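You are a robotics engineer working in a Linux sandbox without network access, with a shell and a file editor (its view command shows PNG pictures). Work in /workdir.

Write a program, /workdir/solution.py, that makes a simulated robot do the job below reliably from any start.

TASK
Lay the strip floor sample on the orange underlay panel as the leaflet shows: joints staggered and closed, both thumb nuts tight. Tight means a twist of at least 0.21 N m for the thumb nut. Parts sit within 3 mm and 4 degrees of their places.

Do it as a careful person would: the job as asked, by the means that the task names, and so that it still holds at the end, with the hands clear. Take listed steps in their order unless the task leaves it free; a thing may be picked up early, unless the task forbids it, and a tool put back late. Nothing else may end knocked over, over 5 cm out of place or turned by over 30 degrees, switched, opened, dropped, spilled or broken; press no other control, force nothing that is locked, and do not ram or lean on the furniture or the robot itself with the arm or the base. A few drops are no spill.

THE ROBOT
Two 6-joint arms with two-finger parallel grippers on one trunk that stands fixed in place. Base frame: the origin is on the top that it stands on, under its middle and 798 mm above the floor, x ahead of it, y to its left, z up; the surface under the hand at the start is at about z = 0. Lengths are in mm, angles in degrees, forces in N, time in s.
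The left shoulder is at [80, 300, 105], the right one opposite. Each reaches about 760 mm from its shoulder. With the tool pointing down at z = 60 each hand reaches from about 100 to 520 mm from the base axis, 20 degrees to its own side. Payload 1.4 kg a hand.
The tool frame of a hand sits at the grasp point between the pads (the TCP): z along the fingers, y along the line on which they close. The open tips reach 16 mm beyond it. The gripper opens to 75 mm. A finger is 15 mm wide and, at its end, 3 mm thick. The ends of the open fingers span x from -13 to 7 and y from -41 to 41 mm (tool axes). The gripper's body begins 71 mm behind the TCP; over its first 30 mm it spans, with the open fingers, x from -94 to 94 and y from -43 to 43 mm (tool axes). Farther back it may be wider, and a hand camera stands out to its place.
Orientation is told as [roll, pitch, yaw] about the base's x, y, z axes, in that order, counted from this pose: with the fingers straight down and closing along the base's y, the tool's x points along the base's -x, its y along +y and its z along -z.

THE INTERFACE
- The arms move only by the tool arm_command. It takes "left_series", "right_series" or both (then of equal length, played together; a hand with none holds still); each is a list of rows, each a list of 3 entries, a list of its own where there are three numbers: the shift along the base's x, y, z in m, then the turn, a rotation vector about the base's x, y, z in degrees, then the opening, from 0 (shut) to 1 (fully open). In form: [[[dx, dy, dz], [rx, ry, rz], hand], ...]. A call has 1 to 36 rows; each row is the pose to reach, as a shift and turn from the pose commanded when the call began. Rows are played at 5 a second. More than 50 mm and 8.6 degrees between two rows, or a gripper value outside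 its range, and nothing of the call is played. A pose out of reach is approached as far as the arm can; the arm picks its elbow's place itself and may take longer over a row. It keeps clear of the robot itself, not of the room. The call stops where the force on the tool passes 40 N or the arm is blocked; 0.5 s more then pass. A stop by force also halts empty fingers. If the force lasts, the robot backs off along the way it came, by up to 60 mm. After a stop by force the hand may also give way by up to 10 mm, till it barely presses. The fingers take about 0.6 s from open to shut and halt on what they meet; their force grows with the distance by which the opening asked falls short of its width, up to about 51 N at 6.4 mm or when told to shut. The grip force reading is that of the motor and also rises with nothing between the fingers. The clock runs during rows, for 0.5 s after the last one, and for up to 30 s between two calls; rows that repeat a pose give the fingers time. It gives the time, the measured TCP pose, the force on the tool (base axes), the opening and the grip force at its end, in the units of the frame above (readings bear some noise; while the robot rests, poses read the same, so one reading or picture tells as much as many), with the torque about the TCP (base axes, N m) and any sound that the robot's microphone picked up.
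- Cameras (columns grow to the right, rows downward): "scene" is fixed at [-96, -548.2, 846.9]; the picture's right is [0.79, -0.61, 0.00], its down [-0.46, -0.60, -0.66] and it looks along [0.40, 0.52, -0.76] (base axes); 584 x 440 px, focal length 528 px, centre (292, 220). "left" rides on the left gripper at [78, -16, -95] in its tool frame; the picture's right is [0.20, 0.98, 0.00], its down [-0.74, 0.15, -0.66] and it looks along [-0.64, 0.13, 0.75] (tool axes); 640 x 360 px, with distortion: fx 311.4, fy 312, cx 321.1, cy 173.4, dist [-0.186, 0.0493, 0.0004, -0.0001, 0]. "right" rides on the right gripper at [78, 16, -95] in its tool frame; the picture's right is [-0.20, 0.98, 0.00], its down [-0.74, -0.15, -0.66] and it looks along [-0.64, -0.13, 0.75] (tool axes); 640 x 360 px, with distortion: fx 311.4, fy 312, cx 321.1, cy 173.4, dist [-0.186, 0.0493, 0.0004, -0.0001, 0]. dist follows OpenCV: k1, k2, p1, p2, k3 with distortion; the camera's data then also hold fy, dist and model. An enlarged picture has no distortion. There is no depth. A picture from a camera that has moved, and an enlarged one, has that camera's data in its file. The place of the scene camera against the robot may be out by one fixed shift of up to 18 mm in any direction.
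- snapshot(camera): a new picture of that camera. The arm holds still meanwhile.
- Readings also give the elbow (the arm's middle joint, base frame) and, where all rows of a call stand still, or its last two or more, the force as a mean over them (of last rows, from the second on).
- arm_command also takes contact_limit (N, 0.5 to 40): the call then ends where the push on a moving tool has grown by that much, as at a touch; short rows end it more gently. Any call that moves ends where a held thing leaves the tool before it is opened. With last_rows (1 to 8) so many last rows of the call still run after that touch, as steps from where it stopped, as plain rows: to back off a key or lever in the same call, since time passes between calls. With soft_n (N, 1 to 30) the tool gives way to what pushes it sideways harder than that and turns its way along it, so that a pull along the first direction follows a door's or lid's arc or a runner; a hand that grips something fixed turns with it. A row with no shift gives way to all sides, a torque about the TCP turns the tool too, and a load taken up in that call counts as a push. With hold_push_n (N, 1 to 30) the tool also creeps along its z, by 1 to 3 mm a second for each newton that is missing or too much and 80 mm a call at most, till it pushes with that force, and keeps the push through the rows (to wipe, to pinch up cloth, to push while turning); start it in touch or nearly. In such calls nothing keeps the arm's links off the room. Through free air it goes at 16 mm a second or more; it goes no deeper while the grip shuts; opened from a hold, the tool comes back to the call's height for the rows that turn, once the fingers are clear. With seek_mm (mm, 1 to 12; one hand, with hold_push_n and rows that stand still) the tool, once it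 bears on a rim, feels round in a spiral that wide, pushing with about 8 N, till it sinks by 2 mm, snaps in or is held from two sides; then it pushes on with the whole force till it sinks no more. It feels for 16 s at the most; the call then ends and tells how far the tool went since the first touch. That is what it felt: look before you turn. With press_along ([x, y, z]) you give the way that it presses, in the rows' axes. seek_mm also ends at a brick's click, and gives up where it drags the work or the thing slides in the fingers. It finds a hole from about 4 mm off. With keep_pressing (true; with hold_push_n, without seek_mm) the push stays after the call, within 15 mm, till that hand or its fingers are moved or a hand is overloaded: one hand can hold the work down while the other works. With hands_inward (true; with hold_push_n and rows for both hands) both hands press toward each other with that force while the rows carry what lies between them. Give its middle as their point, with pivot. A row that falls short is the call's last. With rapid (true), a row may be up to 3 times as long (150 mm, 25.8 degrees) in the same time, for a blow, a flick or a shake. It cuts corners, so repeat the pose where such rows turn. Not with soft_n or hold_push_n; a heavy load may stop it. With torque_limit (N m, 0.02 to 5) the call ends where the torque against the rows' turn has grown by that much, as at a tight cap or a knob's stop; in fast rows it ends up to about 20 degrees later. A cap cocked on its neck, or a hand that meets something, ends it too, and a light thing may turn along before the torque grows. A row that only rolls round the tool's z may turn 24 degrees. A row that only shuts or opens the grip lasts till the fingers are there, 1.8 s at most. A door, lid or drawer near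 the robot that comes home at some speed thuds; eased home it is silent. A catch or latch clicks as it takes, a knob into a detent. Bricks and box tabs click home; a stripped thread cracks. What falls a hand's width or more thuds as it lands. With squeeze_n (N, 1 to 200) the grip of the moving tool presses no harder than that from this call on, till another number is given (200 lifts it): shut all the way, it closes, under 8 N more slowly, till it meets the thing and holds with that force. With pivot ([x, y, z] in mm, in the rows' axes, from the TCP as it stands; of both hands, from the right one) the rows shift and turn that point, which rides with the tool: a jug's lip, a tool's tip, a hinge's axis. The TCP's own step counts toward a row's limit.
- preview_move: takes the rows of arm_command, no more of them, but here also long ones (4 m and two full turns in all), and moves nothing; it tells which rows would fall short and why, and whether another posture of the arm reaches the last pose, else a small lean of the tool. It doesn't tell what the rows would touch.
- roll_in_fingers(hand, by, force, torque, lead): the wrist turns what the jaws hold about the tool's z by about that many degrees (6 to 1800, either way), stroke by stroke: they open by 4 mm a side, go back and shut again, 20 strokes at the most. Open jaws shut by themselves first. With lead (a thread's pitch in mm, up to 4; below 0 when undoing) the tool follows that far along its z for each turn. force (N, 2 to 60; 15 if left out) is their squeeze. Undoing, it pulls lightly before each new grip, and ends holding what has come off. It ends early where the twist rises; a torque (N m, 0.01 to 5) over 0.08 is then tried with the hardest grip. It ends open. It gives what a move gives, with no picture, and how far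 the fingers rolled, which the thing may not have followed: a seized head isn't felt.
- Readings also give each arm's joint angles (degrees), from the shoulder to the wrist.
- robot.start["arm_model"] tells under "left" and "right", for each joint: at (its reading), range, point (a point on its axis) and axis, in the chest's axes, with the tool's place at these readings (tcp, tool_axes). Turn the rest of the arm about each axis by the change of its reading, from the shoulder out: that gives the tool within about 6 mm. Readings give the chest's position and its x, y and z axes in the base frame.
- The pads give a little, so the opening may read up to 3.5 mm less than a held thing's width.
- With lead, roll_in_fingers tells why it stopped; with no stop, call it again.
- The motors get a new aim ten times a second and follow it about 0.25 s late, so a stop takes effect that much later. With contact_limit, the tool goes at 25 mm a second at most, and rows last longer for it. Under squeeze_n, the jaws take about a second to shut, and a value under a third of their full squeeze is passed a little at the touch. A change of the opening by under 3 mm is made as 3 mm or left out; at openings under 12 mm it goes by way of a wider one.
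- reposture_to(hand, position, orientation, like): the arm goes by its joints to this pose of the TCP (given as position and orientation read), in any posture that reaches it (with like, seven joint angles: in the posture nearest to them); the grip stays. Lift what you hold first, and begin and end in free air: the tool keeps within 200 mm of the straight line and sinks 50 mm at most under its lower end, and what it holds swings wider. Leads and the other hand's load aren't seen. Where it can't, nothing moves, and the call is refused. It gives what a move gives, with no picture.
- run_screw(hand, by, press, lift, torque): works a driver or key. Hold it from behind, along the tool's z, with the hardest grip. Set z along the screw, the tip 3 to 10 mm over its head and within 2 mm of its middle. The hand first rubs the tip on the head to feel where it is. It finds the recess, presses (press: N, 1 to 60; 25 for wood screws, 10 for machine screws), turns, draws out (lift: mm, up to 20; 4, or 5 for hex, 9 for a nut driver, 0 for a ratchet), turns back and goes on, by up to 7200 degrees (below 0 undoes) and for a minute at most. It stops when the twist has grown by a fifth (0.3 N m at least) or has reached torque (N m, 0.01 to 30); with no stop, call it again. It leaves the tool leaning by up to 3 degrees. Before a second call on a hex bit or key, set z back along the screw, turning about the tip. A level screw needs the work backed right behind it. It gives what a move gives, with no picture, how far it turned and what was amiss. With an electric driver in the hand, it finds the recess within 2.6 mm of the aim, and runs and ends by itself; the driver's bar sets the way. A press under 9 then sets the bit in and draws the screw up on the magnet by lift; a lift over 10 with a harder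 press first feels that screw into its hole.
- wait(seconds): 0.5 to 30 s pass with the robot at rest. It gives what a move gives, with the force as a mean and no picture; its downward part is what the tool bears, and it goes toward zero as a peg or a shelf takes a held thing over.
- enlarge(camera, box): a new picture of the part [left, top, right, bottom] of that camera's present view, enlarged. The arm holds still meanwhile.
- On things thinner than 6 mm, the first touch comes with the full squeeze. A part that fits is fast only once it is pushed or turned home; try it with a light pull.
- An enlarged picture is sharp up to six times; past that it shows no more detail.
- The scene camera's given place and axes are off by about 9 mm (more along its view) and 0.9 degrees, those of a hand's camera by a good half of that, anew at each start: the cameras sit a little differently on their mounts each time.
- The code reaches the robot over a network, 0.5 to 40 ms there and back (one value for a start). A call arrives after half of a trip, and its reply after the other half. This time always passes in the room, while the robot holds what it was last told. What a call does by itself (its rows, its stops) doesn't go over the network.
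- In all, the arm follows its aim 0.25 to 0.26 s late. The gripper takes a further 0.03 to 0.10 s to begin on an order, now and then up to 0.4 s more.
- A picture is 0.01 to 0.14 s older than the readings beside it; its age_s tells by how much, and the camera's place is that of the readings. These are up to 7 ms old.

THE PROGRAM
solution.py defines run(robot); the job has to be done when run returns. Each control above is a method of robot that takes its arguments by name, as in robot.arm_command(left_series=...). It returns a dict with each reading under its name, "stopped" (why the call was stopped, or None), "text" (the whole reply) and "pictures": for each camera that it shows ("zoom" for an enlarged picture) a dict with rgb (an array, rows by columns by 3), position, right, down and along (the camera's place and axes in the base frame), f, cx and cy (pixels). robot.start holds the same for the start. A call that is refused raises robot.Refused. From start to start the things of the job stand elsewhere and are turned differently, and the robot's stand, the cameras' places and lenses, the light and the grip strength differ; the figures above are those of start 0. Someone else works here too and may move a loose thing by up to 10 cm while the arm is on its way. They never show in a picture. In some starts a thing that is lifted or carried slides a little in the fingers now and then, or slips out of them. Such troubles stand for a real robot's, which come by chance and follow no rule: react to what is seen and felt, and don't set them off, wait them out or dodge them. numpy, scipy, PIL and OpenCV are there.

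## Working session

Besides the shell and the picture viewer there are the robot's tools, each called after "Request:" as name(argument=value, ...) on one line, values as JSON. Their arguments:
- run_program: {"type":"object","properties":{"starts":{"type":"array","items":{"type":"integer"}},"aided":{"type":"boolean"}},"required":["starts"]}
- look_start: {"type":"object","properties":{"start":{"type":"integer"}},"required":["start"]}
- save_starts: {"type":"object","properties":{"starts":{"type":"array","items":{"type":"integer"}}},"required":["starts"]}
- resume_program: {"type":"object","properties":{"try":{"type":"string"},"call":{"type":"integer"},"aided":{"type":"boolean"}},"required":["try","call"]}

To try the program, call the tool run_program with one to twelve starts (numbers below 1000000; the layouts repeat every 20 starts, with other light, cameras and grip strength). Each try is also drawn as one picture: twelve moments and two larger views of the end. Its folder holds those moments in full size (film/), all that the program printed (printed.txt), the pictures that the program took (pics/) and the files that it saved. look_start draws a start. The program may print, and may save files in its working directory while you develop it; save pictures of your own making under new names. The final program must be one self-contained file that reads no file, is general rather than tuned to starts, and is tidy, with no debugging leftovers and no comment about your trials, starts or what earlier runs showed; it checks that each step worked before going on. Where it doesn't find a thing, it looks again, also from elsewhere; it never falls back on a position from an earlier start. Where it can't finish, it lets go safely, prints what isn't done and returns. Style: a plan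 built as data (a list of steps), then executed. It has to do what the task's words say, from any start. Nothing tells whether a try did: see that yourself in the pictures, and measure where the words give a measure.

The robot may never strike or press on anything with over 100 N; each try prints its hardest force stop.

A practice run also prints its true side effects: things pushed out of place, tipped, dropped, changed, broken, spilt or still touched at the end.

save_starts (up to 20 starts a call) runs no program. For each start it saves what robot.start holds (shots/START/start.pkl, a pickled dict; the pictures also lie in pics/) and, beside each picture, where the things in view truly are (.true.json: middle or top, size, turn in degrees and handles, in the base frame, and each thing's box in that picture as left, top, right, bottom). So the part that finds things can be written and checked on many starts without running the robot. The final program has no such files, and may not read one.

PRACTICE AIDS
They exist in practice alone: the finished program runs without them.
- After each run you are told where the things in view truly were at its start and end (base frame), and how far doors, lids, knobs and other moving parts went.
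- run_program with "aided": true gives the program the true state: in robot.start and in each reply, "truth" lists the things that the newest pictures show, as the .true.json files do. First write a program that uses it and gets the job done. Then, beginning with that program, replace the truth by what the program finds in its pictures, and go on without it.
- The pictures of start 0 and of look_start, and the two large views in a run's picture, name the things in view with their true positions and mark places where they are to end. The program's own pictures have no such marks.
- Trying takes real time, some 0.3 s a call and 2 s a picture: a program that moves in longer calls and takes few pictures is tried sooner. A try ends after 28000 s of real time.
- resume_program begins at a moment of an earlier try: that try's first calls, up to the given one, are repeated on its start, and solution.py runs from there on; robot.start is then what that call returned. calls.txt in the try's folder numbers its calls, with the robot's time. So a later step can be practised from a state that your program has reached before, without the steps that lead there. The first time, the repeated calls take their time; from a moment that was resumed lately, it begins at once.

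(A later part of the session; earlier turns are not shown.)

```bash
cd /workdir; cat src/s7*.py
```

```text
# ---------------------------------------------------------------- choosing grips

# A move takes a part with the tool at a pose in the part's frame, to its goal or to a new grip.
Move = collections.namedtuple("Move", "cost part arm grip width staged")


class Grips:
    """The ways to take a shape from above as it lies in a frame: tool poses in its own frame, with their costs.

    A rough grip meets the faces at a slant, and only serves to bring a part nearer. A grip costs
    more if the hand's camera sees no end or hole of the part from close by.
    """

    def __init__(self, shape, width, offsets, depths, slant, pitches=range(-36, 37, 6), lying=np.eye(4)):
        turns, leans = [0] if shape is NUT else (0, 180), np.unique(np.linspace(-slant, slant, 5))
        turn, offset, depth, pitch, lean = grid(turns, offsets, depths, pitches, leans).T
        poses = spin(X, lean) @ spin(Z, turn) @ spin(Y, pitch) @ FINGERS_DOWN @ shift(-1, 0, -10)
        lowest = apply(poses, both_fingers(FINGER_ENDS, width + 10))[..., Z].min(-1)
        poses = inv(lying) @ shift(offset, apply(lying, shape.centre)[Y], depth - lowest) @ poses
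        cost = (2 * offset / shape.high[X]) ** 2 + (pitch / 25) ** 2 + np.abs(depth - depths[0]) / 5 + np.abs(lean) / 3
        if shape is not NUT:
            mark = STUD_X + 4 if shape is THRESHOLD else shape.high[X]
            marks = apply(inv(poses), grid((-mark, mark), [0], [min(shape.high[Z], 25)])) - (78, 0, -95)
            bearings = np.arctan2(-marks[..., X], marks[..., Z]) / RAD
            cost += (2 + shape.high[X] / 100) * ~((bearings > 16) & (bearings < 52)).any(-1)
        body = apply(poses, GRIPPER_BODY)
        clear = ~((body > shape.low - 6) & (body < shape.high + 6)).all(-1).any(-1)
        self.width, self.poses, self.cost, self.rough = width, poses[clear], cost[clear], lean[clear] != 0


def righting_grips(lying, depths):
    """Grips near an end of a skirting on its back or face, to stand it up with that end jutting over an edge."""
    grips = Grips(SKIRTING, 50, (-90, -75, 75, 90), depths, 0, lying=lying)
    inward = -np.sign(grips.poses[:, X, 3])
    grips.cost += 5 * (grips.poses[:, X, X] * inward < 0) + 15 * np.maximum(0.4 - grips.poses[:, X, Z] * inward, 0)
    return grips


RIGHTING_GRIPS = {-1: righting_grips(WAYS[SKIRTING][1][1], [2.2]), 1: righting_grips(WAYS[SKIRTING][2][1], (4, 11.5))}
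GRIPS = {LONG: Grips(LONG, 50, range(-50, 51, 10), (2.5, 5.5), 10),
         SHORT: Grips(SHORT, 50, range(-30, 31, 10), (2.5, 5.5), 10),
         THRESHOLD: Grips(THRESHOLD, 49, (-65, -50, -25, 0, 25, 50, 65), (5, 7.5), 6),
         SKIRTING: Grips(SKIRTING, 22, range(-75, 76, 25), (14, 7, 24), 14),
         NUT: Grips(NUT, 29.5, [0], (3.5, 6), 14, range(-66, 67, 6))}
OPEN_TO_TAKE, OPEN_TO_LEAVE, STRAIGHT_RISE, HELD_SLACK = 13.0, 4.0, 20.0, 3.0


def grips_for(part):
    rising = part.pose[Z, Y]
    return RIGHTING_GRIPS[np.sign(rising)] if part.shape is SKIRTING and abs(rising) > 0.7 else GRIPS[part.shape]


def held_grip(arm):
    """The grip that the arm has on its load, as a list of one; raised a little, since fingers may graze the floor."""
    return shift(z=HELD_SLACK) @ inv(arm.load.pose)[None]


def reach_cost(arm, tools, rise=STRAIGHT_RISE):
    """What it costs to be at each tool pose and a little above it: near a limit or a foot, or stretched out."""
    q = arm.joints(tools)
    leeway = np.minimum(arm.leeway(q), arm.leeway(arm.joints(shift(z=rise) @ tools)))
    stretch = np.maximum(60 - q[..., 2], 0) / 10
    body = apply(tools, grid((-94, -30, 30, 94), (-43, 43), [-85]))
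    own, other = (np.hypot(body[..., X] - 60, body[..., Y] - y * arm.side).min(-1) for y in (300, -300))
    cost = 10 / np.maximum(leeway, 1) + stretch ** 2 + np.maximum(100 - other, 0) / 4
    return np.where((leeway > 1) & (own > 68) & (other > 76), cost, np.inf)


def room_cost(arm, ground, tools, openings):
    """What it costs in clearance to have the hand at each tool pose, with each of the openings."""
    ends = apply(tools, np.concatenate([both_fingers(FINGER_ENDS, opening) for opening in openings]))
    roots, body = apply(tools, both_fingers(FINGER_ROOTS, max(openings))), apply(tools, GRIPPER_BODY)
    bulk = np.minimum(ground.room(roots, 5) + 3, ground.room(body, 10))
    cost = 0.8 * (ground.room(ends, 3) < 1) + 0.5 * (ground.room(ends, 5) < 1) + 12 / np.maximum(bulk, 1)
    free = (ground.room(ends, 1) > 1.2) & (bulk > 6)
    free[free] = ground.room(arm.limbs(arm.joints(tools[free])), 18) > 6
    return np.where(free, cost, np.inf)


def turned_copies(shape, pose):
    """The poses that are all the same for the part."""
    return pose @ spin(Z, np.arange(0, 360, 15.0)) if shape is NUT else pose[None]


def hold_costs(arm, ground, tools, openings, rise=STRAIGHT_RISE):
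    cost = reach_cost(arm, tools, rise)
    near = np.isfinite(cost)
    if near.any():
        cost[near] += room_cost(arm, ground, tools[near], openings)
    return cost


def leaning_copies(shape, pose):
    """A level pose and others, rolled a little about the part's length, that spare a hand some reach; with costs."""
    steps = np.array([0, -1, 1, -2, 2] if shape in (LONG, SHORT) else [0, -1, 1])
    rolled = spin(X, steps * (6 if shape in (LONG, SHORT) else 3))
    return pose @ shift(z=-apply(rolled, shape.corners)[..., Z].min(-1)) @ rolled, 3.5 * np.abs(steps)


def best_strokes(costs):
    """From the costs of the turned copies of grips on a nut: the cost and the angle of a clockwise stroke from each."""
    worst = np.maximum.accumulate([np.roll(costs, step, 0) for step in range(16)])[4:]
    angles = 15.0 * np.arange(4, 16)
    totals = worst + 600 / angles[:, None, None]
    return totals.min(0), angles[totals.argmin(0)]


def staging_poses(ground, shape, jutting):
    """Level places where a part can be put down for a new grip; if it may jut out, only its middle is borne."""
    gap, turn = (15, 10) if jutting else (30, 30 if shape is NUT else 20)
    levels = np.array([0, BOARD_TOP, BOARD_TOP + UNDERLAY, BOARD_TOP + UNDERLAY + STRIP_HEIGHT])
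    x, y, yaw = grid(spaced(170, 500, gap), spaced(-480, 480, gap), range(0, 360, turn)).T
    floor = ground.heights(np.c_[x, y])
    poses = flat(x, y, floor, yaw)[np.abs(floor[:, None] - levels[3 * jutting:]).min(-1) < 1.5]
    reach = shape.high + (4, 4, 0)
    spots = grid(spaced(-reach[X], reach[X], 15), spaced(-reach[Y], reach[Y], 15), [0])
    bearing = np.abs(spots[:, X]) < (20 if jutting else np.inf)
    spots, floor = apply(poses, spots), poses[:, Z, 3]
    return poses[(ground.heights(spots, 10).max(-1) < floor + 1.5) & (ground.heights(spots[:, bearing]).min(-1) > floor - 1.5)]


class Planner:
    """Finds the cheapest way to bring a part to a goal: in one move, or by way of a new grip.

    With no goal the part is to be put beside the panel. After a setback some chance is mixed into
    the costs, so that the same way isn't chosen again.
    """

    def __init__(self, cell, shape, goal=None, ground=None):
        self.cell, self.shape, self.grips, self.ground = cell, shape, GRIPS[shape], ground or cell.ground()
        self.goals, self.laying = None, {arm: np.full(len(self.grips.cost), np.inf) for arm in cell.arms}
        if goal is None:
            return
        self.goals, self.lean_costs = (turned_copies(shape, goal), None) if shape is NUT else leaning_copies(shape, goal)
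        for arm, costs in self.laying.items():
            costs[~self.grips.rough] = self.laying_costs(arm, self.grips.poses[~self.grips.rough]).min(0)
            costs += self.chance() + self.chance(len(costs))

    def chance(self, count=None):
        return self.cell.random.uniform(0, min(self.cell.setbacks, 4), count)

    def strokes(self, arm, grips):
        """The cost and the angle of a stroke with each grip on a nut, from each goal."""
        openings = self.grips.width + np.array([0, OPEN_TO_TAKE])
        return best_strokes(hold_costs(arm, self.ground, self.goals[:, None] @ grips, openings, 13))

    def laying_costs(self, arm, grips):
        """The cost of each grip at each goal."""
        if self.shape is NUT:
            return self.strokes(arm, grips)[0]
        costs, openings = np.full((len(self.goals), len(grips)), np.inf), self.grips.width + np.array([0, OPEN_TO_LEAVE])
        for row, goal, extra in zip(costs, self.goals, self.lean_costs):
            open_ = costs.min(0) > extra + 1
            if open_.any():
                row[open_] = extra + hold_costs(arm, self.ground, goal @ grips[open_], openings)
        return costs

    def held_goal(self, arm):
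        """The best goal for the part that the arm holds, or None."""
        costs = self.laying_costs(arm, held_grip(arm))[:, 0]
        return self.goals[costs.argmin()] if arm.grip_width == self.grips.width and np.isfinite(costs.min()) else None

    def taking(self, arm, part, ground):
        """The cost of each grip on the part where it lies, and each grip in the frame of its pose."""
        grips = grips_for(part)
        poses = turned_copies(self.shape, np.eye(4))[:, None] @ grips.poses
        sunk = np.clip(-ground.room(part.corners, 0), 0, 2)
        costs = hold_costs(arm, ground, shift(z=sunk) @ part.pose @ poses, grips.width + np.array([0, OPEN_TO_TAKE]))
        return costs.min(0) + grips.cost, poses[costs.argmin(0), np.arange(costs.shape[1])]

    @staticmethod
    def shortlist(grips, costs):
        """The numbers of the cheapest grip and of a few others that differ from it."""
        costs, chosen = costs.copy(), []
        while len(chosen) < 5 and np.isfinite(costs).any():
            chosen.append(int(costs.argmin()))
            steps = between(grips.poses[chosen[-1]], grips.poses)
            costs[(norm(steps[:, 3:]) < 14) & (norm(steps[:, :3]) < 100)] = np.inf
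        return chosen

    def stages(self, ground, width):
        """The places for a new grip on a part that is held across that width, and what it costs to go on from each."""
        stages = staging_poses(ground, self.shape, width != self.grips.width)
        onward = np.full(len(stages), 5.0 if self.shape is NUT else 60.0)
        for arm, laying in self.laying.items() if self.shape is not NUT else ():
            for number in self.shortlist(self.grips, laying + self.grips.cost):
                tools = stages @ self.grips.poses[number]
                costs = reach_cost(arm, tools, 35) + laying[number] + self.grips.cost[number]
                better = np.flatnonzero(costs < onward)
                costs = costs[better] + room_cost(arm, ground, tools[better], [self.grips.width + OPEN_TO_TAKE + 4])
                onward[better] = np.minimum(onward[better], costs)
        if self.goals is None and width == self.grips.width:
            onward = np.where(norm(stages[:, :2, 3] - self.cell.panel.centre[:2]) > 200 + self.shape.radius, 3.0, np.inf)
        off_middle = norm(stages[:, :2, 3] - self.cell.panel.centre[:2] * 0.85)
        return stages, onward + stages[:, Z, 3] / 30 + off_middle / 250 + self.chance(len(stages))

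    def best_stage(self, arm, grip, width, ground, stages, onward, slack=HELD_SLACK):
        """The cost of the best place to leave a part that is held so, and the tool's pose there."""
        if self.shape is NUT:
            grip = spin(Z, -np.arctan2(-grip[X, Y], grip[Y, Y]) / RAD) @ grip
            pitch = np.arctan2(-grip[X, Z], -grip[Z, Z]) / RAD
            relief = np.clip(pitch, -30, 30) - pitch
            stages = stages @ shift(z=9 * abs(np.sin(relief * RAD))) @ spin(Y, relief)
            onward = onward + abs(relief) / 8
        tools = stages @ grip
        costs = reach_cost(arm, tools, 35) + onward
        costs[ground.room(apply(tools, both_fingers(FINGER_ENDS[::9], width)), 2) < -slack] = np.inf
        near = np.argsort(costs)[:150]
        if not len(near):
            return np.inf, None
        costs = costs[near] + room_cost(arm, ground, shift(z=slack) @ tools[near], width + np.array([0, OPEN_TO_TAKE]))
        return costs.min(), tools[near[costs.argmin()]]

    def best_move(self, parts):
        moves, options = [Move(np.inf, parts[0], None, None, 0, True)], []
        for part in parts:
            ground, grips = self.cell.ground_without(part), grips_for(part)
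            for arm in self.cell.arms:
                costs, poses = self.taking(arm, part, ground)
                costs += self.chance()
                if grips is self.grips:
                    best = np.argmin(costs + self.laying[arm])
                    moves.append(Move(costs[best] + self.laying[arm][best], part, arm, poses[best], grips.width, False))
                options += [Move(costs[number], part, arm, poses[number], grips.width, True)
                            for number in self.shortlist(grips, costs)]
        if min(move.cost for move in moves) > 12 and options:
            options.sort(key=lambda option: option.cost)
            stages = self.stages(self.cell.ground_without(options[0].part), options[0].width)
            for option in options[:10]:
                ground = self.cell.ground_without(option.part)
                onward = self.best_stage(option.arm, option.grip, option.width, ground, *stages)[0]
                moves.append(option._replace(cost=7 + option.cost + onward))
        return min(moves, key=lambda move: move.cost)


def pushing_poses(shape, side, opening, along, depth):
    """Poses of the hand, in the part's frame, in which the fingers just touch that side (-1 or 1) of it."""
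    pitches, turns = ([0], (90, 270)) if opening else (range(-30, 31, 10), range(0, 360, 15))
    lean, pitch, turn = grid(range(-40, 41, 10), pitches, turns).T
    poses = spin(X, lean) @ spin(Y, pitch) @ spin(Z, turn) @ FINGERS_DOWN
    points = apply(poses, both_fingers(finger_points(-8, 16, 1.5), opening))
    rise = depth - points[..., Z].min(-1)
    heights = points[..., Z] + rise[:, None]
    gaps = np.min([np.where((heights > box[:, Z].min()) & (heights < box[:, Z].max()),
                            side * points[..., Y] - (side * box[:, Y]).max(), np.inf) for box in shape.boxes], 0)
    touching = np.exp(gaps.min(-1, keepdims=True) - gaps)
    middle = (points[..., X] * touching).sum(-1) / touching.sum(-1)
    return shift(along - middle, -side * gaps.min(-1), rise) @ poses


def plan_push(cell, part, frame, side, stroke, depth, back_off):
    """The arm, the opening and the pose with which to push a part by a stroke, on that side of its frame.

    Two fingers far apart push it straightest.
    """
    ground, best = cell.ground_without(part), (np.inf, None, None, None)
    for opening, along in [(60, 0), (60, -10), (60, 10), (72, 0), (40, 0), (40, -10), (40, 10), (24, -7), (24, 7),
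                           (0, 0), (0, -12), (0, 12)]:
        touches = pushing_poses(part.shape, side, opening, along, depth)
        starts, ends = (frame @ shift(y=side * y) @ touches for y in (back_off, -stroke))
        for arm in cell.arms:
            cost = (reach_cost(arm, starts) + reach_cost(arm, ends) + np.abs(arm.joints(starts) - arm.q).max(1) / 90
                    + (1 + touches[:, Z, Z]) * 8 + cell.parked(arm) + abs(along) / 12 + 8 * (1 - opening / 72) ** 3)
            near = np.argsort(cost)[:60]
            cost = (cost[near] + 2 * room_cost(arm, ground, starts[near], [opening])
                    + room_cost(arm, ground, ends[near], [opening]))
            if cost.min() < best[0]:
                best = cost.min(), arm, opening, touches[near[cost.argmin()]]
    if best[1] is None:
        raise Trouble("no way to push the %s" % part.shape.name)
    return best[1:]
```

```bash
cd /workdir; cat src/s8*.py
```

```text
# ---------------------------------------------------------------- handling parts

def outline_points(thing):
    low, high = thing.shape.low, thing.shape.high
    return apply(thing.pose, grid(spaced(low[X], high[X], 25), (low[Y], high[Y]), [high[Z]]))


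def look_at(cell, arm, points, near, distance, unlike=()):
    """A picture of the points from about that distance, and from another side than some earlier views."""
    arm.opening, arm.drift = FULL_OPENING, np.eye(4)
    cell.park(cell.other(arm))
    for factor in (1, 1.5, 2):
        for q in itertools.islice(cell.viewpoints(arm, points, near, distance * factor, unlike), 6):
            for view in cell.tour(arm, [q]):
                return view
    raise Trouble("the %s camera can't get a view" % arm.name)


AIM_SPREAD = np.array([1.5, 1.5, 0.8, 0.25, 0.25, 0.4])


def register(cell, view, least, others=()):
    """The correction to the view's pose that has the panel in its known place, or None if it matches too poorly.

    More than the arm can be out means that the panel itself has moved.
    """
    panel = sight_panel(cell, [view], cell.panel.pose, AIM_SPREAD, others)
    if panel.score < 0.74:
        wider = sight_panel(cell, [view], cell.panel.pose, (6, 6, 1, 0.3, 0.3, 2), others)
        panel = wider if wider.score > panel.score + 0.04 else panel
    change = untwist(inv(cell.panel.pose) @ panel.pose)
    moved = norm(change[:2]) + 2 * abs(change[5]) > 3.5
    dev.note('panel', cell, panel, [view], change)  #dev
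    if panel.score < least + 0.1 * moved:
        return None
    if moved:
        cell.move_panel(panel.pose)
    return cell.panel.pose @ inv(panel.pose)


def fit_closely(thing, view, others):
    """The thing fitted to one view alone, within what the arm's aim may be out."""
    return fit(Thing(thing.shape, thing.pose), [view], level_spread(thing.pose, 2, 0.6, 0.5, 0.8), others)


def inspect(cell, part, arm, near):
    """Fits a loose part anew to close views from two sides, in all the ways in which it might lie."""
    others, views = cell.all_but(part), []
    for _ in range(2):
        views.append(look_at(cell, arm, outline_points(part), near, 140 + part.shape.radius * 0.8, views))
    tries = ranked_fits(part.shape, [part.pose] + other_poses(cell.bare_ground(), part), views, others)[:5]
    merits = [np.mean([quality(fit_closely(thing, view, others)) for view in views]) for thing in tries]
    found = max(zip(tries, merits), key=lambda pair: quality(pair[0]) + 2 * pair[1])[0]
    dev.note('inspect', cell, found, views, untwist(inv(part.pose) @ found.pose), np.array(merits))  #dev
    if max(merits) < 0.5:
        cell.give_up(part, "the %s isn't where it was")
    part.pose = found.pose


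def sight_from_above(cell, arm, part):
    """Fits a part from just over it; tells whether it lies the way round that it was thought to."""
    view, others = cell.look(arm), cell.all_but(part)
    seen = fit_closely(part, view, others)
    turned = [] if part.shape is NUT else [pose for pose in other_poses(cell.bare_ground(), seen)
                                           if norm(untwist(inv(seen.pose) @ pose)[3:]) > 60]
    rival = fit_closely(ranked_fits(part.shape, turned, [view], others)[0], view, others) if turned else seen
    dev.note('last', cell, seen, [view], untwist(inv(part.pose) @ seen.pose), round(rival.score, 2))  #dev
    if max(seen.score, rival.score) < 0.52:
        cell.give_up(part, "the %s isn't where it was")
    as_thought = rival.score < seen.score + 0.06
    part.pose = seen.pose if as_thought else rival.pose
    return as_thought


def held_up(miss):
    """Whether the tool misses its goal by more than the joints' friction explains."""
    return miss[Z] < -4.5 or norm(miss[:3]) > 6


def take(cell, move):
    """Takes the part with the planned grip and lifts it, unless it turns out to lie the other way round."""
    part, arm = move.part, move.arm
    arm.opening = move.width + OPEN_TO_TAKE
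    cell.travel(arm, arm.raised(arm.joints(shift(z=STRAIGHT_RISE) @ part.pose @ move.grip), 14))
    if not sight_from_above(cell, arm, part):
        return False
    goal = part.pose @ move.grip
    arm.glide(shift(z=STRAIGHT_RISE - 1) @ goal)
    if held_up(arm.settle(goal, 1.2)):
        raise Trouble("the fingers don't get down round the %s" % part.shape.name)
    arm.jaws(0)
    dev.say('width', arm.width, arm.reply[arm.name + '_finger_force'])  #dev
    if not -4.5 < arm.width - move.width < 4:
        raise Trouble("the %s isn't in the fingers" % part.shape.name)
    arm.load, arm.grip_width = Thing(part.shape, inv(arm.pose) @ part.pose), move.width
    cell.parts.remove(part)
    arm.glide(shift(z=STRAIGHT_RISE) @ goal)
    return True


def measure_load(cell, arm, view):
    """Finds how the part sits in the fingers, and returns where it is."""
    shape, expected = arm.load.shape, arm.pose @ arm.load.pose
    others = cell.laid + [cell.panel]

    def merit(thing):
        return thing.score if shape is NUT else min(thing.score, max(thing.ends) + 0.1)

    held = fit(Thing(shape, expected), [view], (1.5, 0.8, 1, 1, 1.2, 0.7), others, 1.5)
    if merit(held) < 0.65:
        wider = max((fit(Thing(shape, arm.pose @ spin(Y, turn) @ arm.load.pose), [view], (7, 1.2, 4, 2, 4, 1), others, 2)
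                     for turn in (0, -9, 9, -20, 20)), key=merit)
        if wider.score > held.score + 0.08 or merit(wider) > max(merit(held) + 0.06, 0.76):
            held = wider
    dev.note('held', cell, held, [view], untwist(inv(expected) @ held.pose))  #dev
    if held.score < 0.45:
        raise Trouble("the %s can't be made out in the fingers" % shape.name)
    arm.load = Thing(shape, inv(arm.pose) @ held.pose)
    return held.pose


def sighting_postures(cell, arm, goal, mark):
    """Three postures that hold the part near its goal, in which the camera tells well where the mark is."""
    shifts, tool = grid(range(-50, 51, 25), range(-50, 51, 25), (14, 25, 40, 60)), goal @ inv(arm.load.pose)
    there = arm.joints(tool)
    q = np.r_[arm.joints(shift(*shifts.T) @ tool), [arm.raised(there, 40)]]
    usable = arm.leeway(q) > 2
    usable[usable] = cell.headroom(arm, q[usable], 9) > 12
    q = q[usable] if usable.any() else q[-1:]
    ends = apply(inv(mark.pose) @ goal, grid(arm.load.shape.high[X] * np.array([-0.7, 0.7]), [0], [0]))
    levers = np.array([np.r_[axis, np.cross(end, axis) * RAD] for end in ends for axis in np.eye(3)[:2]])
    view, costs = cell.blank_view(arm), norm(q - there) / 80 + np.maximum(45 - q[:, 2], 0) / 40
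    for number, posture in enumerate(q):
        view.pose = arm.camera(posture)
        slope = Probe(mark, [view], cell.laid + cell.parts).slope
        doubt = np.linalg.inv(slope.T @ slope * 0.15 + np.diag(AIM_SPREAD ** -2))
        costs[number] += np.sqrt(np.trace(levers @ doubt @ levers.T) / 2) + 2 * (len(slope) < 24)
    dev.say('sighting', round(costs.min(), 2), between(tool, arm.tool(q[costs.argmin()]))[:3].round(), there.round())  #dev
    return np.resize(q[np.argsort(costs)[::2]], (3, 6))


def sight_stud(cell, view, stud, least, held):
    """The correction to the view's pose that has the stud in its known place, or None if it matches too poorly."""
    seen = fit(Thing(STUD, stud.pose), [view], (2.2, 2.2, 0.5, 0.1, 0.1, 0.1), [held])
    if seen.score < 0.65:
        wider = fit(Thing(STUD, stud.pose), [view], (4, 4, 2, 0.1, 0.1, 0.1), [held], 2)
        seen = wider if wider.score > seen.score + 0.08 else seen
    dev.note('stud', cell, seen, [view], untwist(inv(stud.pose) @ seen.pose))  #dev
    return shift(*(stud.pose - seen.pose)[:3, 3]) if seen.score > least - 0.06 else None


def sight_load(cell, arm, goal):
    """Holds the part near its goal, and finds it in one picture with the panel or, for a nut, with the stud."""
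    mark = Thing(STUD, goal) if arm.load.shape is NUT else cell.panel
    for posture, least in zip(sighting_postures(cell, arm, goal, mark), (0.66, 0.6, 0.52)):
        cell.travel(arm, posture)
        view, held = cell.look(arm, True), Thing(arm.load.shape, arm.pose @ arm.load.pose)
        correction = (register(cell, view, least, [held]) if mark is cell.panel
                      else sight_stud(cell, view, mark, least, held))
        if correction is not None:
            arm.drift, view.pose = correction @ arm.drift, correction @ view.pose
            return measure_load(cell, arm, view)
    raise Trouble("the %s isn't where it was" % mark.shape.name)


def held_off(cell, arm, place):
    """How far the held part is from a place on the panel, after a look at how it sits in the fingers."""
    return untwist(inv(cell.panel.pose @ place) @ measure_load(cell, arm, cell.look(arm, True)))


def let_go(cell, arm, extra=OPEN_TO_LEAVE):
    """Opens the fingers and takes them off the part, which then counts as loose."""
    part, arm.load = Thing(arm.load.shape, arm.pose @ arm.load.pose), None
    cell.parts.append(part)
    arm.jaws(arm.grip_width + extra)
    if arm.grip_width != GRIPS[part.shape].width:
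        arm.glide(arm.pose @ shift(z=-42), 50)
        return part
    rise = part.corners[:, Z].max() + 5 - apply(arm.pose, both_fingers(FINGER_ENDS, arm.width))[:, Z].min()
    arm.glide(shift(z=min(rise, STRAIGHT_RISE)) @ arm.pose)
    if rise > STRAIGHT_RISE:
        arm.lift(rise - STRAIGHT_RISE)
    return part


def put_down(cell, arm, planner):
    """Leaves the held part in a free, level place from which it can go on best."""
    stages = planner.stages(cell.ground(), arm.grip_width)
    for slack in (HELD_SLACK, HELD_SLACK, 6, 10):
        cost, tool = planner.best_stage(arm, inv(arm.load.pose), arm.grip_width, cell.ground(), *stages, slack)
        if np.isfinite(cost):
            cell.travel(arm, arm.joints(shift(z=33) @ tool))
            before, view = arm.load.pose, cell.look(arm, True)
            with contextlib.suppress(Trouble):
                measure_load(cell, arm, view)
            if norm(untwist(inv(before) @ arm.load.pose)) < 2 + slack:
                tool = tool @ before @ inv(arm.load.pose)
                arm.settle(shift(z=10) @ tool, 1.5)
                arm.glide(shift(z=0.5) @ tool, 30, 0.8)
                return let_go(cell, arm, OPEN_TO_TAKE)
    raise Trouble("no place to put the %s down" % arm.load.shape.name)


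def push(cell, part, frame, side, stroke, depth, back_off):
    """Pushes a part along the y axis of a frame with the fingertips, and lifts them again."""
    arm, opening, touch = plan_push(cell, part, frame, side, stroke, depth, back_off)
    arm.opening = opening
    start, end = (frame @ shift(y=side * y) @ touch for y in (back_off, -stroke))
    dev.say('push', arm.name, arm.opening, untwist(touch @ inv(FINGERS_DOWN)))  #dev
    cell.travel(arm, arm.joints(shift(z=STRAIGHT_RISE) @ start))
    if held_up(arm.settle(start, 1.2)):
        raise Trouble("the fingers don't get down beside the %s" % part.shape.name)
    arm.glide(end, 25, 0.8)
    arm.glide(shift(z=6) @ frame @ shift(y=side * (6 - stroke)) @ touch)
    arm.lift(STRAIGHT_RISE)
    return arm


def press(cell, part, spot, depth):
    """Presses on a spot on top of a part with the shut fingers, and returns the arm."""
    turn, pitch = grid(range(0, 360, 15), range(-30, 31, 10)).T
    tools = part.pose @ shift(*spot) @ spin(Z, turn) @ spin(Y, pitch) @ FINGERS_DOWN @ shift(-1, 0, -16)
    costs = {arm: hold_costs(arm, cell.ground(), shift(z=7) @ tools, [0]) + np.abs(pitch) / 15 for arm in cell.arms}
    arm = min(costs, key=lambda arm: costs[arm].min())
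    if not np.isfinite(costs[arm].min()):
        raise Trouble("no way to press the %s down" % part.shape.name)
    tool, arm.opening = tools[costs[arm].argmin()], 0
    cell.travel(arm, arm.joints(shift(z=STRAIGHT_RISE) @ tool))
    arm.settle(shift(z=5) @ tool, 1)
    arm.glide(shift(z=-depth) @ tool, 20, 0.8)
    arm.glide(shift(z=STRAIGHT_RISE) @ tool)
    return arm


def draw_nearer(cell, part):
    """Draws a part that lies too far out toward the nearer arm."""
    frame = levelled(part.pose, BOARD_TOP)
    foot = min((arm.foot[:3, 3] for arm in cell.arms), key=lambda foot: norm(foot - part.centre))
    side = -np.sign(apply(inv(frame), foot)[Y])
    if part.shape is NUT or tilt_of(part.pose) > 45 or norm(foot - part.centre) < 400:
        cell.give_up(part, "no grip reaches the %s")
    push(cell, part, frame, side, 45, 2.5, 12)
    cell.parts.remove(part)
    raise Trouble("the %s had to be drawn nearer" % part.shape.name)


def pick_up(cell, planner, parts):
    """Chooses one of the parts, looks closely at it and takes it; returns the move."""
    inspected = []
    for _ in range(len(parts) + 3):
        move = planner.best_move(inspected[-1:] or parts)
        if move.arm is None and inspected and len(parts) > 1:
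            move = planner.best_move(parts)
        dev.say('move', planner.shape.name, move.arm and move.arm.name, round(move.cost, 1), move.staged, move.arm and untwist(move.grip @ inv(FINGERS_DOWN)))  #dev
        if move.arm is None:
            draw_nearer(cell, move.part)
        if move.part not in inspected:
            inspect(cell, move.part, move.arm, move.arm.joints(move.part.pose @ move.grip))
            inspected.append(move.part)
        elif take(cell, move):
            return move
    raise Trouble("it isn't clear how the %s lies" % planner.shape.name)


def set_aside(cell, part):
    planner = Planner(cell, part.shape)
    put_down(cell, pick_up(cell, planner, [part]).arm, planner)


def fetch(cell, shape, goal):
    """Gets a part of that shape into a hand, held so that it can be laid at the goal; returns the arm and its goal."""
    for _ in range(6):
        for arm in (arm for arm in cell.arms if arm.load):
            planner = Planner(cell, arm.load.shape, goal if arm.load.shape is shape else None)
            reached = planner.held_goal(arm) if arm.load.shape is shape else None
            if reached is not None:
                return arm, reached
            put_down(cell, arm, planner)
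        parts = [part for part in cell.parts if part.shape is shape]
        if not parts:
            raise Trouble("no %s is to be found" % shape.name)
        on_panel = [part for part in parts if cell.on_panel(part)][:1]
        planner = Planner(cell, shape, goal, cell.ground_without(*on_panel) if on_panel else None)
        if not np.isfinite(list(planner.laying.values())).any():
            raise Trouble("no hand reaches the place of the %s" % shape.name)
        move = pick_up(cell, planner, on_panel or parts)
        if move.staged:
            put_down(cell, move.arm, planner)
    raise Trouble("the %s can't be brought to its place" % shape.name)


def make_room(cell, shape, place):
    """Sets aside what lies on the panel, and what could no longer be taken once the part is in its place."""
    for part in [part for part in cell.parts if part.shape is not shape]:
        planner, coming = Planner(cell, part.shape), Thing(shape, cell.panel.pose @ place)
        barred = False
        if shape is SKIRTING and norm(part.centre - coming.centre) < 250:
            now, then = (min(planner.taking(arm, part, cell.ground_without(part, more))[0].min() for arm in cell.arms)
                         for more in ([], [coming]))
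            barred = then > now + 6
        if barred or cell.on_panel(part):
            set_aside(cell, part)


def carry(cell, shape, place):
    """Brings a part near its place and measures it there; returns the arm, and the place as the arm reaches it."""
    for _ in range(3):
        arm, goal = fetch(cell, shape, cell.panel.pose @ place)
        sight_load(cell, arm, goal)
        goal = Planner(cell, shape, cell.panel.pose @ place).held_goal(arm)
        if goal is not None:
            return arm, inv(cell.panel.pose) @ goal
    raise Trouble("the %s keeps shifting in the fingers" % shape.name)


def holding_at(cell, arm, pose):
    """The tool's pose that holds the part at a pose on the panel."""
    return cell.panel.pose @ pose @ inv(arm.load.pose)


def sight_laid(cell, arm, part, spread, count):
    """Looks at a part on the panel from so many sides, and returns its pose there."""
    rim = grid((-128, 128), spaced(-127, 127, 50), [RAIL_TOP])
    points = apply(cell.panel.pose, np.r_[rim, rim[:, [Y, X, Z]]])
    points = np.r_[points, np.resize(outline_points(part), points.shape)]
    others, taken, views = cell.all_but(part), [], []
    while len(views) < count:
        if len(taken) > count + 2:
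            raise Trouble("the panel isn't where it was")
        taken.append(look_at(cell, arm, points, arm.q, 250, taken))
        correction = register(cell, taken[-1], 0.62 if len(taken) <= count else 0.54)
        if correction is not None:
            taken[-1].pose = correction @ taken[-1].pose
            views.append(taken[-1])
    seen = fit(Thing(part.shape, part.pose), views, spread, others, 1.5)
    if seen.score < 0.62:
        wider = fit(Thing(part.shape, part.pose), views, np.multiply(spread, (2, 2, 2, 2, 2, 5)), others, 3)
        seen = wider if wider.score > seen.score + 0.06 else seen
    dev.note('laid', cell, seen, views, untwist(inv(part.pose) @ seen.pose))  #dev
    if seen.score < 0.5:
        raise Trouble("the %s doesn't lie as it should" % part.shape.name)
    return inv(cell.panel.pose) @ seen.pose


def accept(cell, part):
    cell.parts.remove(part)
    cell.laid.append(part)
```

```bash
cd /workdir; cat src/s9*.py
```

```text
# ---------------------------------------------------------------- the steps of the job

SHORT_OF_HOME = 14.0


def highest_end(offset, half_length):
    """How high the higher end of a part is over its place."""
    return offset[Z] + abs(offset[4]) * RAD * half_length


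def set_strip_down(cell, shape, place):
    """Sets a strip down a little short of its place, and returns it."""
    level, inward = shift(y=-SHORT_OF_HOME) @ place, -np.sign(place[X, 3])
    arm, start = carry(cell, shape, level)
    dev.say('lean', untwist(inv(level) @ start)[3].round())  #dev
    for extra in (0, 1.5, 3, 4.5):
        if len(cell.laid) % 2:
            # Between the heights of the rail and of the row's first strip, it moves that one up to its rail.
            first = cell.laid[-1]
            end = (inv(cell.panel.pose) @ first.pose)[X, 3] - inward * (first.shape.high[X] + shape.high[X])
            outside, inside = min(inward * (end - place[X, 3]), 1) - 4 - extra, 2 + extra
        else:
            outside = inside = 2.5 + extra
        cell.travel(arm, arm.joints(holding_at(cell, arm, shift(inward * outside, 0, STRAIGHT_RISE + 2) @ start)))
        arm.settle(holding_at(cell, arm, shift(inward * outside, 0, 13) @ start), 0.8)
        if inside != outside:
            arm.glide(holding_at(cell, arm, shift(inward * inside, 0, 13) @ start), 20, 0.8)
        arm.glide(holding_at(cell, arm, shift(inward * inside, 0, -1) @ start), 30, 0.8)
        miss = held_off(cell, arm, start)
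        dev.say('down at', miss)  #dev
        if highest_end(miss, shape.high[X]) < 4:
            strip = let_go(cell, arm)
            strip.pose = cell.panel.pose @ level @ flat(miss[X], miss[Y], 0, miss[5])
            return strip
        arm.glide(shift(z=STRAIGHT_RISE - miss[Z]) @ arm.pose)
        sight_load(cell, arm, cell.panel.pose @ start)
    raise Trouble("the %s doesn't go down between its neighbours" % shape.name)


def lying_near(cell, shape, place, bounds):
    """A loose part of that shape that lies at the place within bounds on its six freedoms, or None."""
    for part in cell.parts:
        if part.shape is shape and (np.abs(untwist(inv(cell.panel.pose @ place) @ part.pose)) < bounds).all():
            return part
    return None


def lay_strip(cell, shape, place):
    strip = lying_near(cell, shape, place, (6, 35, 2.5, 3, 3, 10)) or set_strip_down(cell, shape, place)
    for beyond, allowed, looks in ((3, 0.9, 1), (4, 1.1, 2), (5, 1.5, 2), (6, 2, 3)):
        offset = untwist(inv(cell.panel.pose @ place) @ strip.pose)
        frame = cell.panel.pose @ place @ shift(offset[X], offset[Y])
        arm = push(cell, strip, frame, -1, beyond - offset[Y], 6, 6 + 0.7 * abs(offset[5]))
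        strip.pose = cell.panel.pose @ place @ shift(offset[X])
        miss = untwist(inv(place) @ sight_laid(cell, arm, strip, (1.5, 3, 0.15, 0.1, 0.1, 1), looks))
        strip.pose = cell.panel.pose @ place @ twist(miss)
        dev.say('laid at', miss)  #dev
        if abs(miss[Y] + 0.7) + abs(miss[5]) * RAD * shape.high[X] < allowed:
            strip.pose = cell.panel.pose @ place @ shift(miss[X])
            return accept(cell, strip)
    raise Trouble("the joint of the %s doesn't close" % shape.name)


def thread_on_pins(cell, shape, place, pins, release):
    """Lowers a part over two pins of that height, lets go at the release height and returns it and the arm."""
    height = max(release, pins - 9)
    arm, reached = carry(cell, shape, shift(z=height) @ place)
    home, place = place, shift(z=place[Z, 3] - reached[Z, 3]) @ reached
    dev.say('lean', untwist(inv(home) @ place)[3].round())  #dev
    for along, across in [(0, 0), (0, 0), (2, 0), (-2, 0), (0, -2), (0, 2), (4, 0), (-4, 0), (0, -4), (0, 4), (7, 0),
                          (-7, 0)]:
        cell.travel(arm, arm.joints(holding_at(cell, arm, shift(along, across, pins + 10) @ place)))
        arm.settle(holding_at(cell, arm, shift(along, across, pins + 3.5) @ place), 0.6)
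        dev.truth(cell, shape)  #dev
        arm.glide(holding_at(cell, arm, shift(along, across, pins - 10) @ place), 12, 1)
        offset = held_off(cell, arm, place)
        dev.say('on pins at', offset)  #dev
        dev.truth(cell, shape)  #dev
        if highest_end(offset, 85) < pins - 4.5:
            arm.glide(holding_at(cell, arm, shift(offset[X], offset[Y], release) @ place), 20, 1)
            dev.truth(cell, shape)  #dev
            part = let_go(cell, arm, 7)
            part.pose = cell.panel.pose @ home
            return part, arm
        arm.glide(shift(z=14) @ arm.pose)
        sight_load(cell, arm, cell.panel.pose @ shift(z=pins - 9) @ place)
    raise Trouble("the %s doesn't go onto its pins" % shape.name)


def lay_on_pins(cell, shape, place):
    pins, release = {SKIRTING: (DOWEL_TOP - WALL_TOP, -1), THRESHOLD: (STUD_TOP - UNDERLAY, 14)}[shape]
    part = lying_near(cell, shape, shift(z=pins / 2 - 4) @ place, (3, 3, pins / 2, 8, 8, 2))
    arm = min(cell.arms, key=lambda arm: norm(arm.foot[:3, 3] - cell.panel.centre))
    if part is None:
        part, arm = thread_on_pins(cell, shape, place, pins, release)
    for allowed in (2.6, 3, 3.5, 4):
        part.pose = cell.panel.pose @ place
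        offset = untwist(inv(place) @ sight_laid(cell, arm, part, (0.7, 0.7, 3.5, 1, 2, 0.3), 2))
        dev.say('laid at', offset)  #dev
        dev.truth(cell, shape)  #dev
        if highest_end(offset, 85) < allowed:
            return accept(cell, part)
        part.pose = cell.panel.pose @ place @ shift(z=offset[Z]) @ spin(Y, offset[4])
        arm = press(cell, part, (-np.sign(offset[4]) * 55, 7, shape.high[Z]), highest_end(offset, 55) + 4)
        part.pose = cell.panel.pose @ place
    raise Trouble("the %s doesn't go right down" % shape.name)


THREAD_PITCH, FLAT_TO_FLAT = 1.25, 45
SEATING_TORQUE, TIGHTENING_TORQUE = 0.25, 0.45


def turning(arm, axis, grip, first, last, pitch=0.0):
    """Rows that turn a grip clockwise about the z axis of a pose, from one angle to another, along a thread."""
    angles = -spaced(first, last, 8.2)
    return arm.joints(axis @ flat(0, 0, pitch * angles / 360, angles) @ grip)


def start_nut(cell, place):
    """Sets a nut on its stud and turns it, till a light pull shows that the thread has caught."""
    for along, across in ((0, 0), (0, 0), (3, 0), (-3, 0), (0, 3), (0, -3)):
        arm, top = carry(cell, NUT, shift(*place[:2, 3], STUD_TOP))
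        top, grip = cell.panel.pose @ top, inv(arm.load.pose)
        stroke = Planner(cell, NUT, top).strokes(arm, held_grip(arm))[1][0, 0]
        grip = shift(*apply(spin(Z, yaw_of(grip)), (along, across, 0))) @ grip
        cell.travel(arm, arm.joints(top @ shift(z=11) @ grip))
        arm.settle(top @ shift(z=3) @ grip, 1)
        lag = max(arm.glide(top @ shift(z=10) @ grip, 20, 0.7)[Z], 0)
        arm.settle(top @ shift(z=2.5) @ grip, 0.6)
        dev.truth(cell, NUT)  #dev
        arm.glide(top @ shift(z=-3.5) @ grip, 10, 0.7)
        dev.truth(cell, NUT)  #dev
        arm.play(turning(arm, top, shift(z=-3.5) @ grip, 0, stroke, THREAD_PITCH))
        dev.say('first turn', stroke, arm.q.round(), arm.reply[arm.name + '_wrist_force'], untwist(inv(top) @ arm.pose @ arm.load.pose))  #dev
        dev.truth(cell, NUT)  #dev
        # While the nut may hang on the thread it doesn't count as carried, so that a mishap lets it go.
        here, load, arm.load = arm.pose, arm.load, None
        caught = arm.glide(shift(z=lag + 6) @ here, 20, 0.7)[Z] > lag + 3.2
        if caught:
            arm.glide(here, 20, 0.7)
        arm.load = load
        if caught:
            nut = let_go(cell, arm, 9)
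            nut.pose = top @ shift(z=-2)
            return nut
        arm.lift(10)
    raise Trouble("the thumb nut doesn't catch on its stud")


def sight_nut(cell, arm, nut):
    """Finds the nut on its stud from close by; the arm's aim is corrected so that it is where it belongs."""
    view = cell.look(arm)
    seen = fit(Thing(NUT, nut.pose), [view], (1.2, 1.2, 1.5, 0.3, 0.3, 0.1), cell.laid)
    dev.note('nut', cell, seen, [view], untwist(inv(nut.pose) @ seen.pose), (inv(cell.panel.pose) @ seen.pose)[2, 3].round(1))  #dev
    if seen.score < 0.5:
        raise Trouble("the thumb nut isn't on its stud")
    nut.pose = shift(z=(seen.pose - nut.pose)[Z, 3]) @ nut.pose
    arm.drift = shift(*(nut.pose - seen.pose)[:3, 3]) @ arm.drift


def plan_strokes(cell, nut):
    """The arm, the grip in the nut's frame and the angle with which to screw a nut down."""
    seat = levelled(nut.pose, BOARD_TOP + UNDERLAY + STRIP_HEIGHT + 2)
    planner, grips = Planner(cell, NUT, seat, cell.ground_without(nut)), GRIPS[NUT]
    totals = {arm: planner.laying[arm] + 2 * grips.cost + cell.parked(arm) for arm in cell.arms}
    arm = min(totals, key=lambda arm: totals[arm].min())
    if not np.isfinite(totals[arm].min()):
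        raise Trouble("no hand can turn the thumb nut")
    grip = grips.poses[totals[arm].argmin()]
    costs, angles = planner.strokes(arm, grip[None])
    stroke = int(angles[costs.argmin(), 0]) // FLAT_TO_FLAT * FLAT_TO_FLAT
    return arm, inv(seat) @ planner.goals[costs.argmin()] @ shift(z=1.5) @ grip, stroke


def tighten(arm, nut, grip, turned, last):
    """Turns a seated nut on in small steps; tells whether the twist has become firm, and the angle reached."""
    firm = 0
    while firm < 2 and turned < last:
        turned += 1 if firm else 3
        arm.play(np.tile(turning(arm, nut.pose, grip, turned, turned), (3, 1)))
        dev.say('tighten', round(turned, 1), arm.reply[arm.name + '_torque'], arm.width)  #dev
        if arm.width < 20:
            raise Trouble("the fingers slipped off the thumb nut")
        firm = (firm + 1) * (arm.reply[arm.name + "_torque"][Z] > TIGHTENING_TORQUE)
    return firm == 2, turned


def screw_down(cell, nut):
    """Turns the nut stroke by stroke, with the fingers on the same flats, till it is tight."""
    arm, grip, stroke = plan_strokes(cell, nut)
    dev.say('strokes', arm.name, stroke, untwist(grip @ inv(FINGERS_DOWN)))  #dev
    arm.opening = GRIPS[NUT].width + 10
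    cell.travel(arm, arm.joints(shift(z=10) @ nut.pose @ grip))
    for number in range(3 + 3600 // stroke):
        if number % 2 == 0:
            sight_nut(cell, arm, nut)
        if number == 0:
            arm.settle(shift(z=10) @ nut.pose @ grip, 1.5)
        if held_up(arm.glide(nut.pose @ grip, 50, 0.7) * 0.75):
            raise Trouble("the fingers don't get down round the thumb nut")
        arm.jaws(0)
        seated = arm.play(turning(arm, nut.pose, grip, 0, stroke, THREAD_PITCH), torque_limit=SEATING_TORQUE)
        if arm.width < 20:
            raise Trouble("the fingers slipped off the thumb nut")
        tight, turned = False, (60 - yaw_of(inv(nut.pose) @ arm.pose @ inv(grip))) % 360 - 60
        dev.say('stroke', number, round(turned, 1), arm.reply[arm.name + '_torque'], arm.width, seated)  #dev
        nut.pose = shift(z=-THREAD_PITCH * turned / 360) @ nut.pose
        if seated:
            tight, turned = tighten(arm, nut, grip, turned, min(turned + 50, stroke))
            arm.play(turning(arm, nut.pose, grip, turned, turned - 3))
        arm.jaws(GRIPS[NUT].width + 10)
        if tight:
            sight_nut(cell, arm, nut)
            dev.truth(cell, NUT)  #dev
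            return arm.lift(25)
        arm.play(turning(arm, nut.pose, grip, turned, 0))
    raise Trouble("the thumb nut doesn't get tight")


def fit_nut(cell, shape, place):
    nut = lying_near(cell, shape, place, (4, 4, 11, 12, 12, 181)) or start_nut(cell, place)
    nut.pose = levelled(cell.panel.pose @ place, nut.pose[Z, 3])
    screw_down(cell, nut)
    if (nut.pose - cell.panel.pose @ place)[Z, 3] > 3:
        raise Trouble("the thumb nut is tight, but not down on the bar")
    accept(cell, nut)


def lift_clear(cell, arm):
    """Lifts a hand a little; fingers that may be round a part which they don't carry are opened first."""
    if not cell.parked(arm):
        if not arm.load and 8 < arm.width < FULL_OPENING - 4:
            arm.jaws(arm.width + OPEN_TO_LEAVE + 3)
        arm.lift(25)


def recover(cell):
    """After a mishap, lifts the hands clear, puts down what they hold and looks at everything anew."""
    for arm in cell.arms:
        lift_clear(cell, arm)
    for arm in (arm for arm in cell.arms if arm.load):
        with contextlib.suppress(*cell.mishaps):
            put_down(cell, arm, Planner(cell, arm.load.shape))
        lift_clear(cell, arm)
    cell.sure = False
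    for arm in sorted(cell.arms, key=lambda arm: -arm.pose[Z, 3]):
        cell.park(arm)
    for arm in cell.arms:
        arm.anchor(arm.aim)
    take_stock(cell)


Step = collections.namedtuple("Step", "name action shape place")


def make_plan():
    plan = []
    for row, (left, right) in enumerate([(LONG, SHORT), (SHORT, LONG)] * 2):
        y = WALL_Y - 25 - ROW_PITCH * row
        plan += [Step("row %d, left strip" % (row + 1), lay_strip, left, shift(left.high[X] - 120, y, UNDERLAY)),
                 Step("row %d, right strip" % (row + 1), lay_strip, right, shift(120 - right.high[X], y, UNDERLAY))]
    return plan + [
        Step("skirting", lay_on_pins, SKIRTING, shift(0, DOWEL_Y - 3, WALL_TOP)),
        Step("threshold bar", lay_on_pins, THRESHOLD, shift(0, STUD_Y, UNDERLAY)),
        Step("left thumb nut", fit_nut, NUT, shift(-STUD_X, STUD_Y, UNDERLAY + STRIP_HEIGHT)),
        Step("right thumb nut", fit_nut, NUT, shift(STUD_X, STUD_Y, UNDERLAY + STRIP_HEIGHT))]


def carry_out(cell, step):
    """Does a step; after a mishap it looks at everything anew and tries again."""
    for cell.setbacks in range(8):
        try:
            if cell.setbacks:
                recover(cell)
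            make_room(cell, step.shape, step.place)
            return step.action(cell, step.shape, step.place)
        except cell.mishaps as trouble:
            print("%s: %s" % (step.name, trouble))
            dev.say('TROUBLE', step.name, trouble)  #dev
            if dev.late(): break  #dev
    raise Trouble("too many setbacks")


def withdraw(cell, arm):
    """Puts down what the hand still holds, if need be right below it, and takes the hand away."""
    try:
        if arm.load:
            put_down(cell, arm, Planner(cell, arm.load.shape))
    except cell.mishaps:
        if arm.load:
            corners = apply(arm.pose, arm.load.corners)
            arm.glide(shift(z=-Ground(cell.things(), bare=True).room(corners, 0)) @ arm.pose, 40)
            let_go(cell, arm)
    lift_clear(cell, arm)
    cell.park(arm)


def run(robot):
    robot = dev.Proxy(robot)  #dev
    cell, plan = Cell(robot), make_plan()
    try:
        survey(cell)
        dev.trim(plan)  #dev
        while plan:
            dev.checkpoint(cell, plan[0].name, left=len(plan))  #dev
            dev.say('STEP', plan[0].name)  #dev
            carry_out(cell, plan[0])
            del plan[0]
        print("The floor sample is laid, and both thumb nuts are tight.")
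    except cell.mishaps as trouble:
        print("Stopped: %s. Not done: %s." % (trouble, "; ".join(step.name for step in plan)))
    for arm in sorted(cell.arms, key=cell.parked):
        try:
            withdraw(cell, arm)
        except cell.mishaps as trouble:
            print("The %s hand is not clear: %s." % (arm.name, trouble))
    dev.finish(cell)  #dev
```

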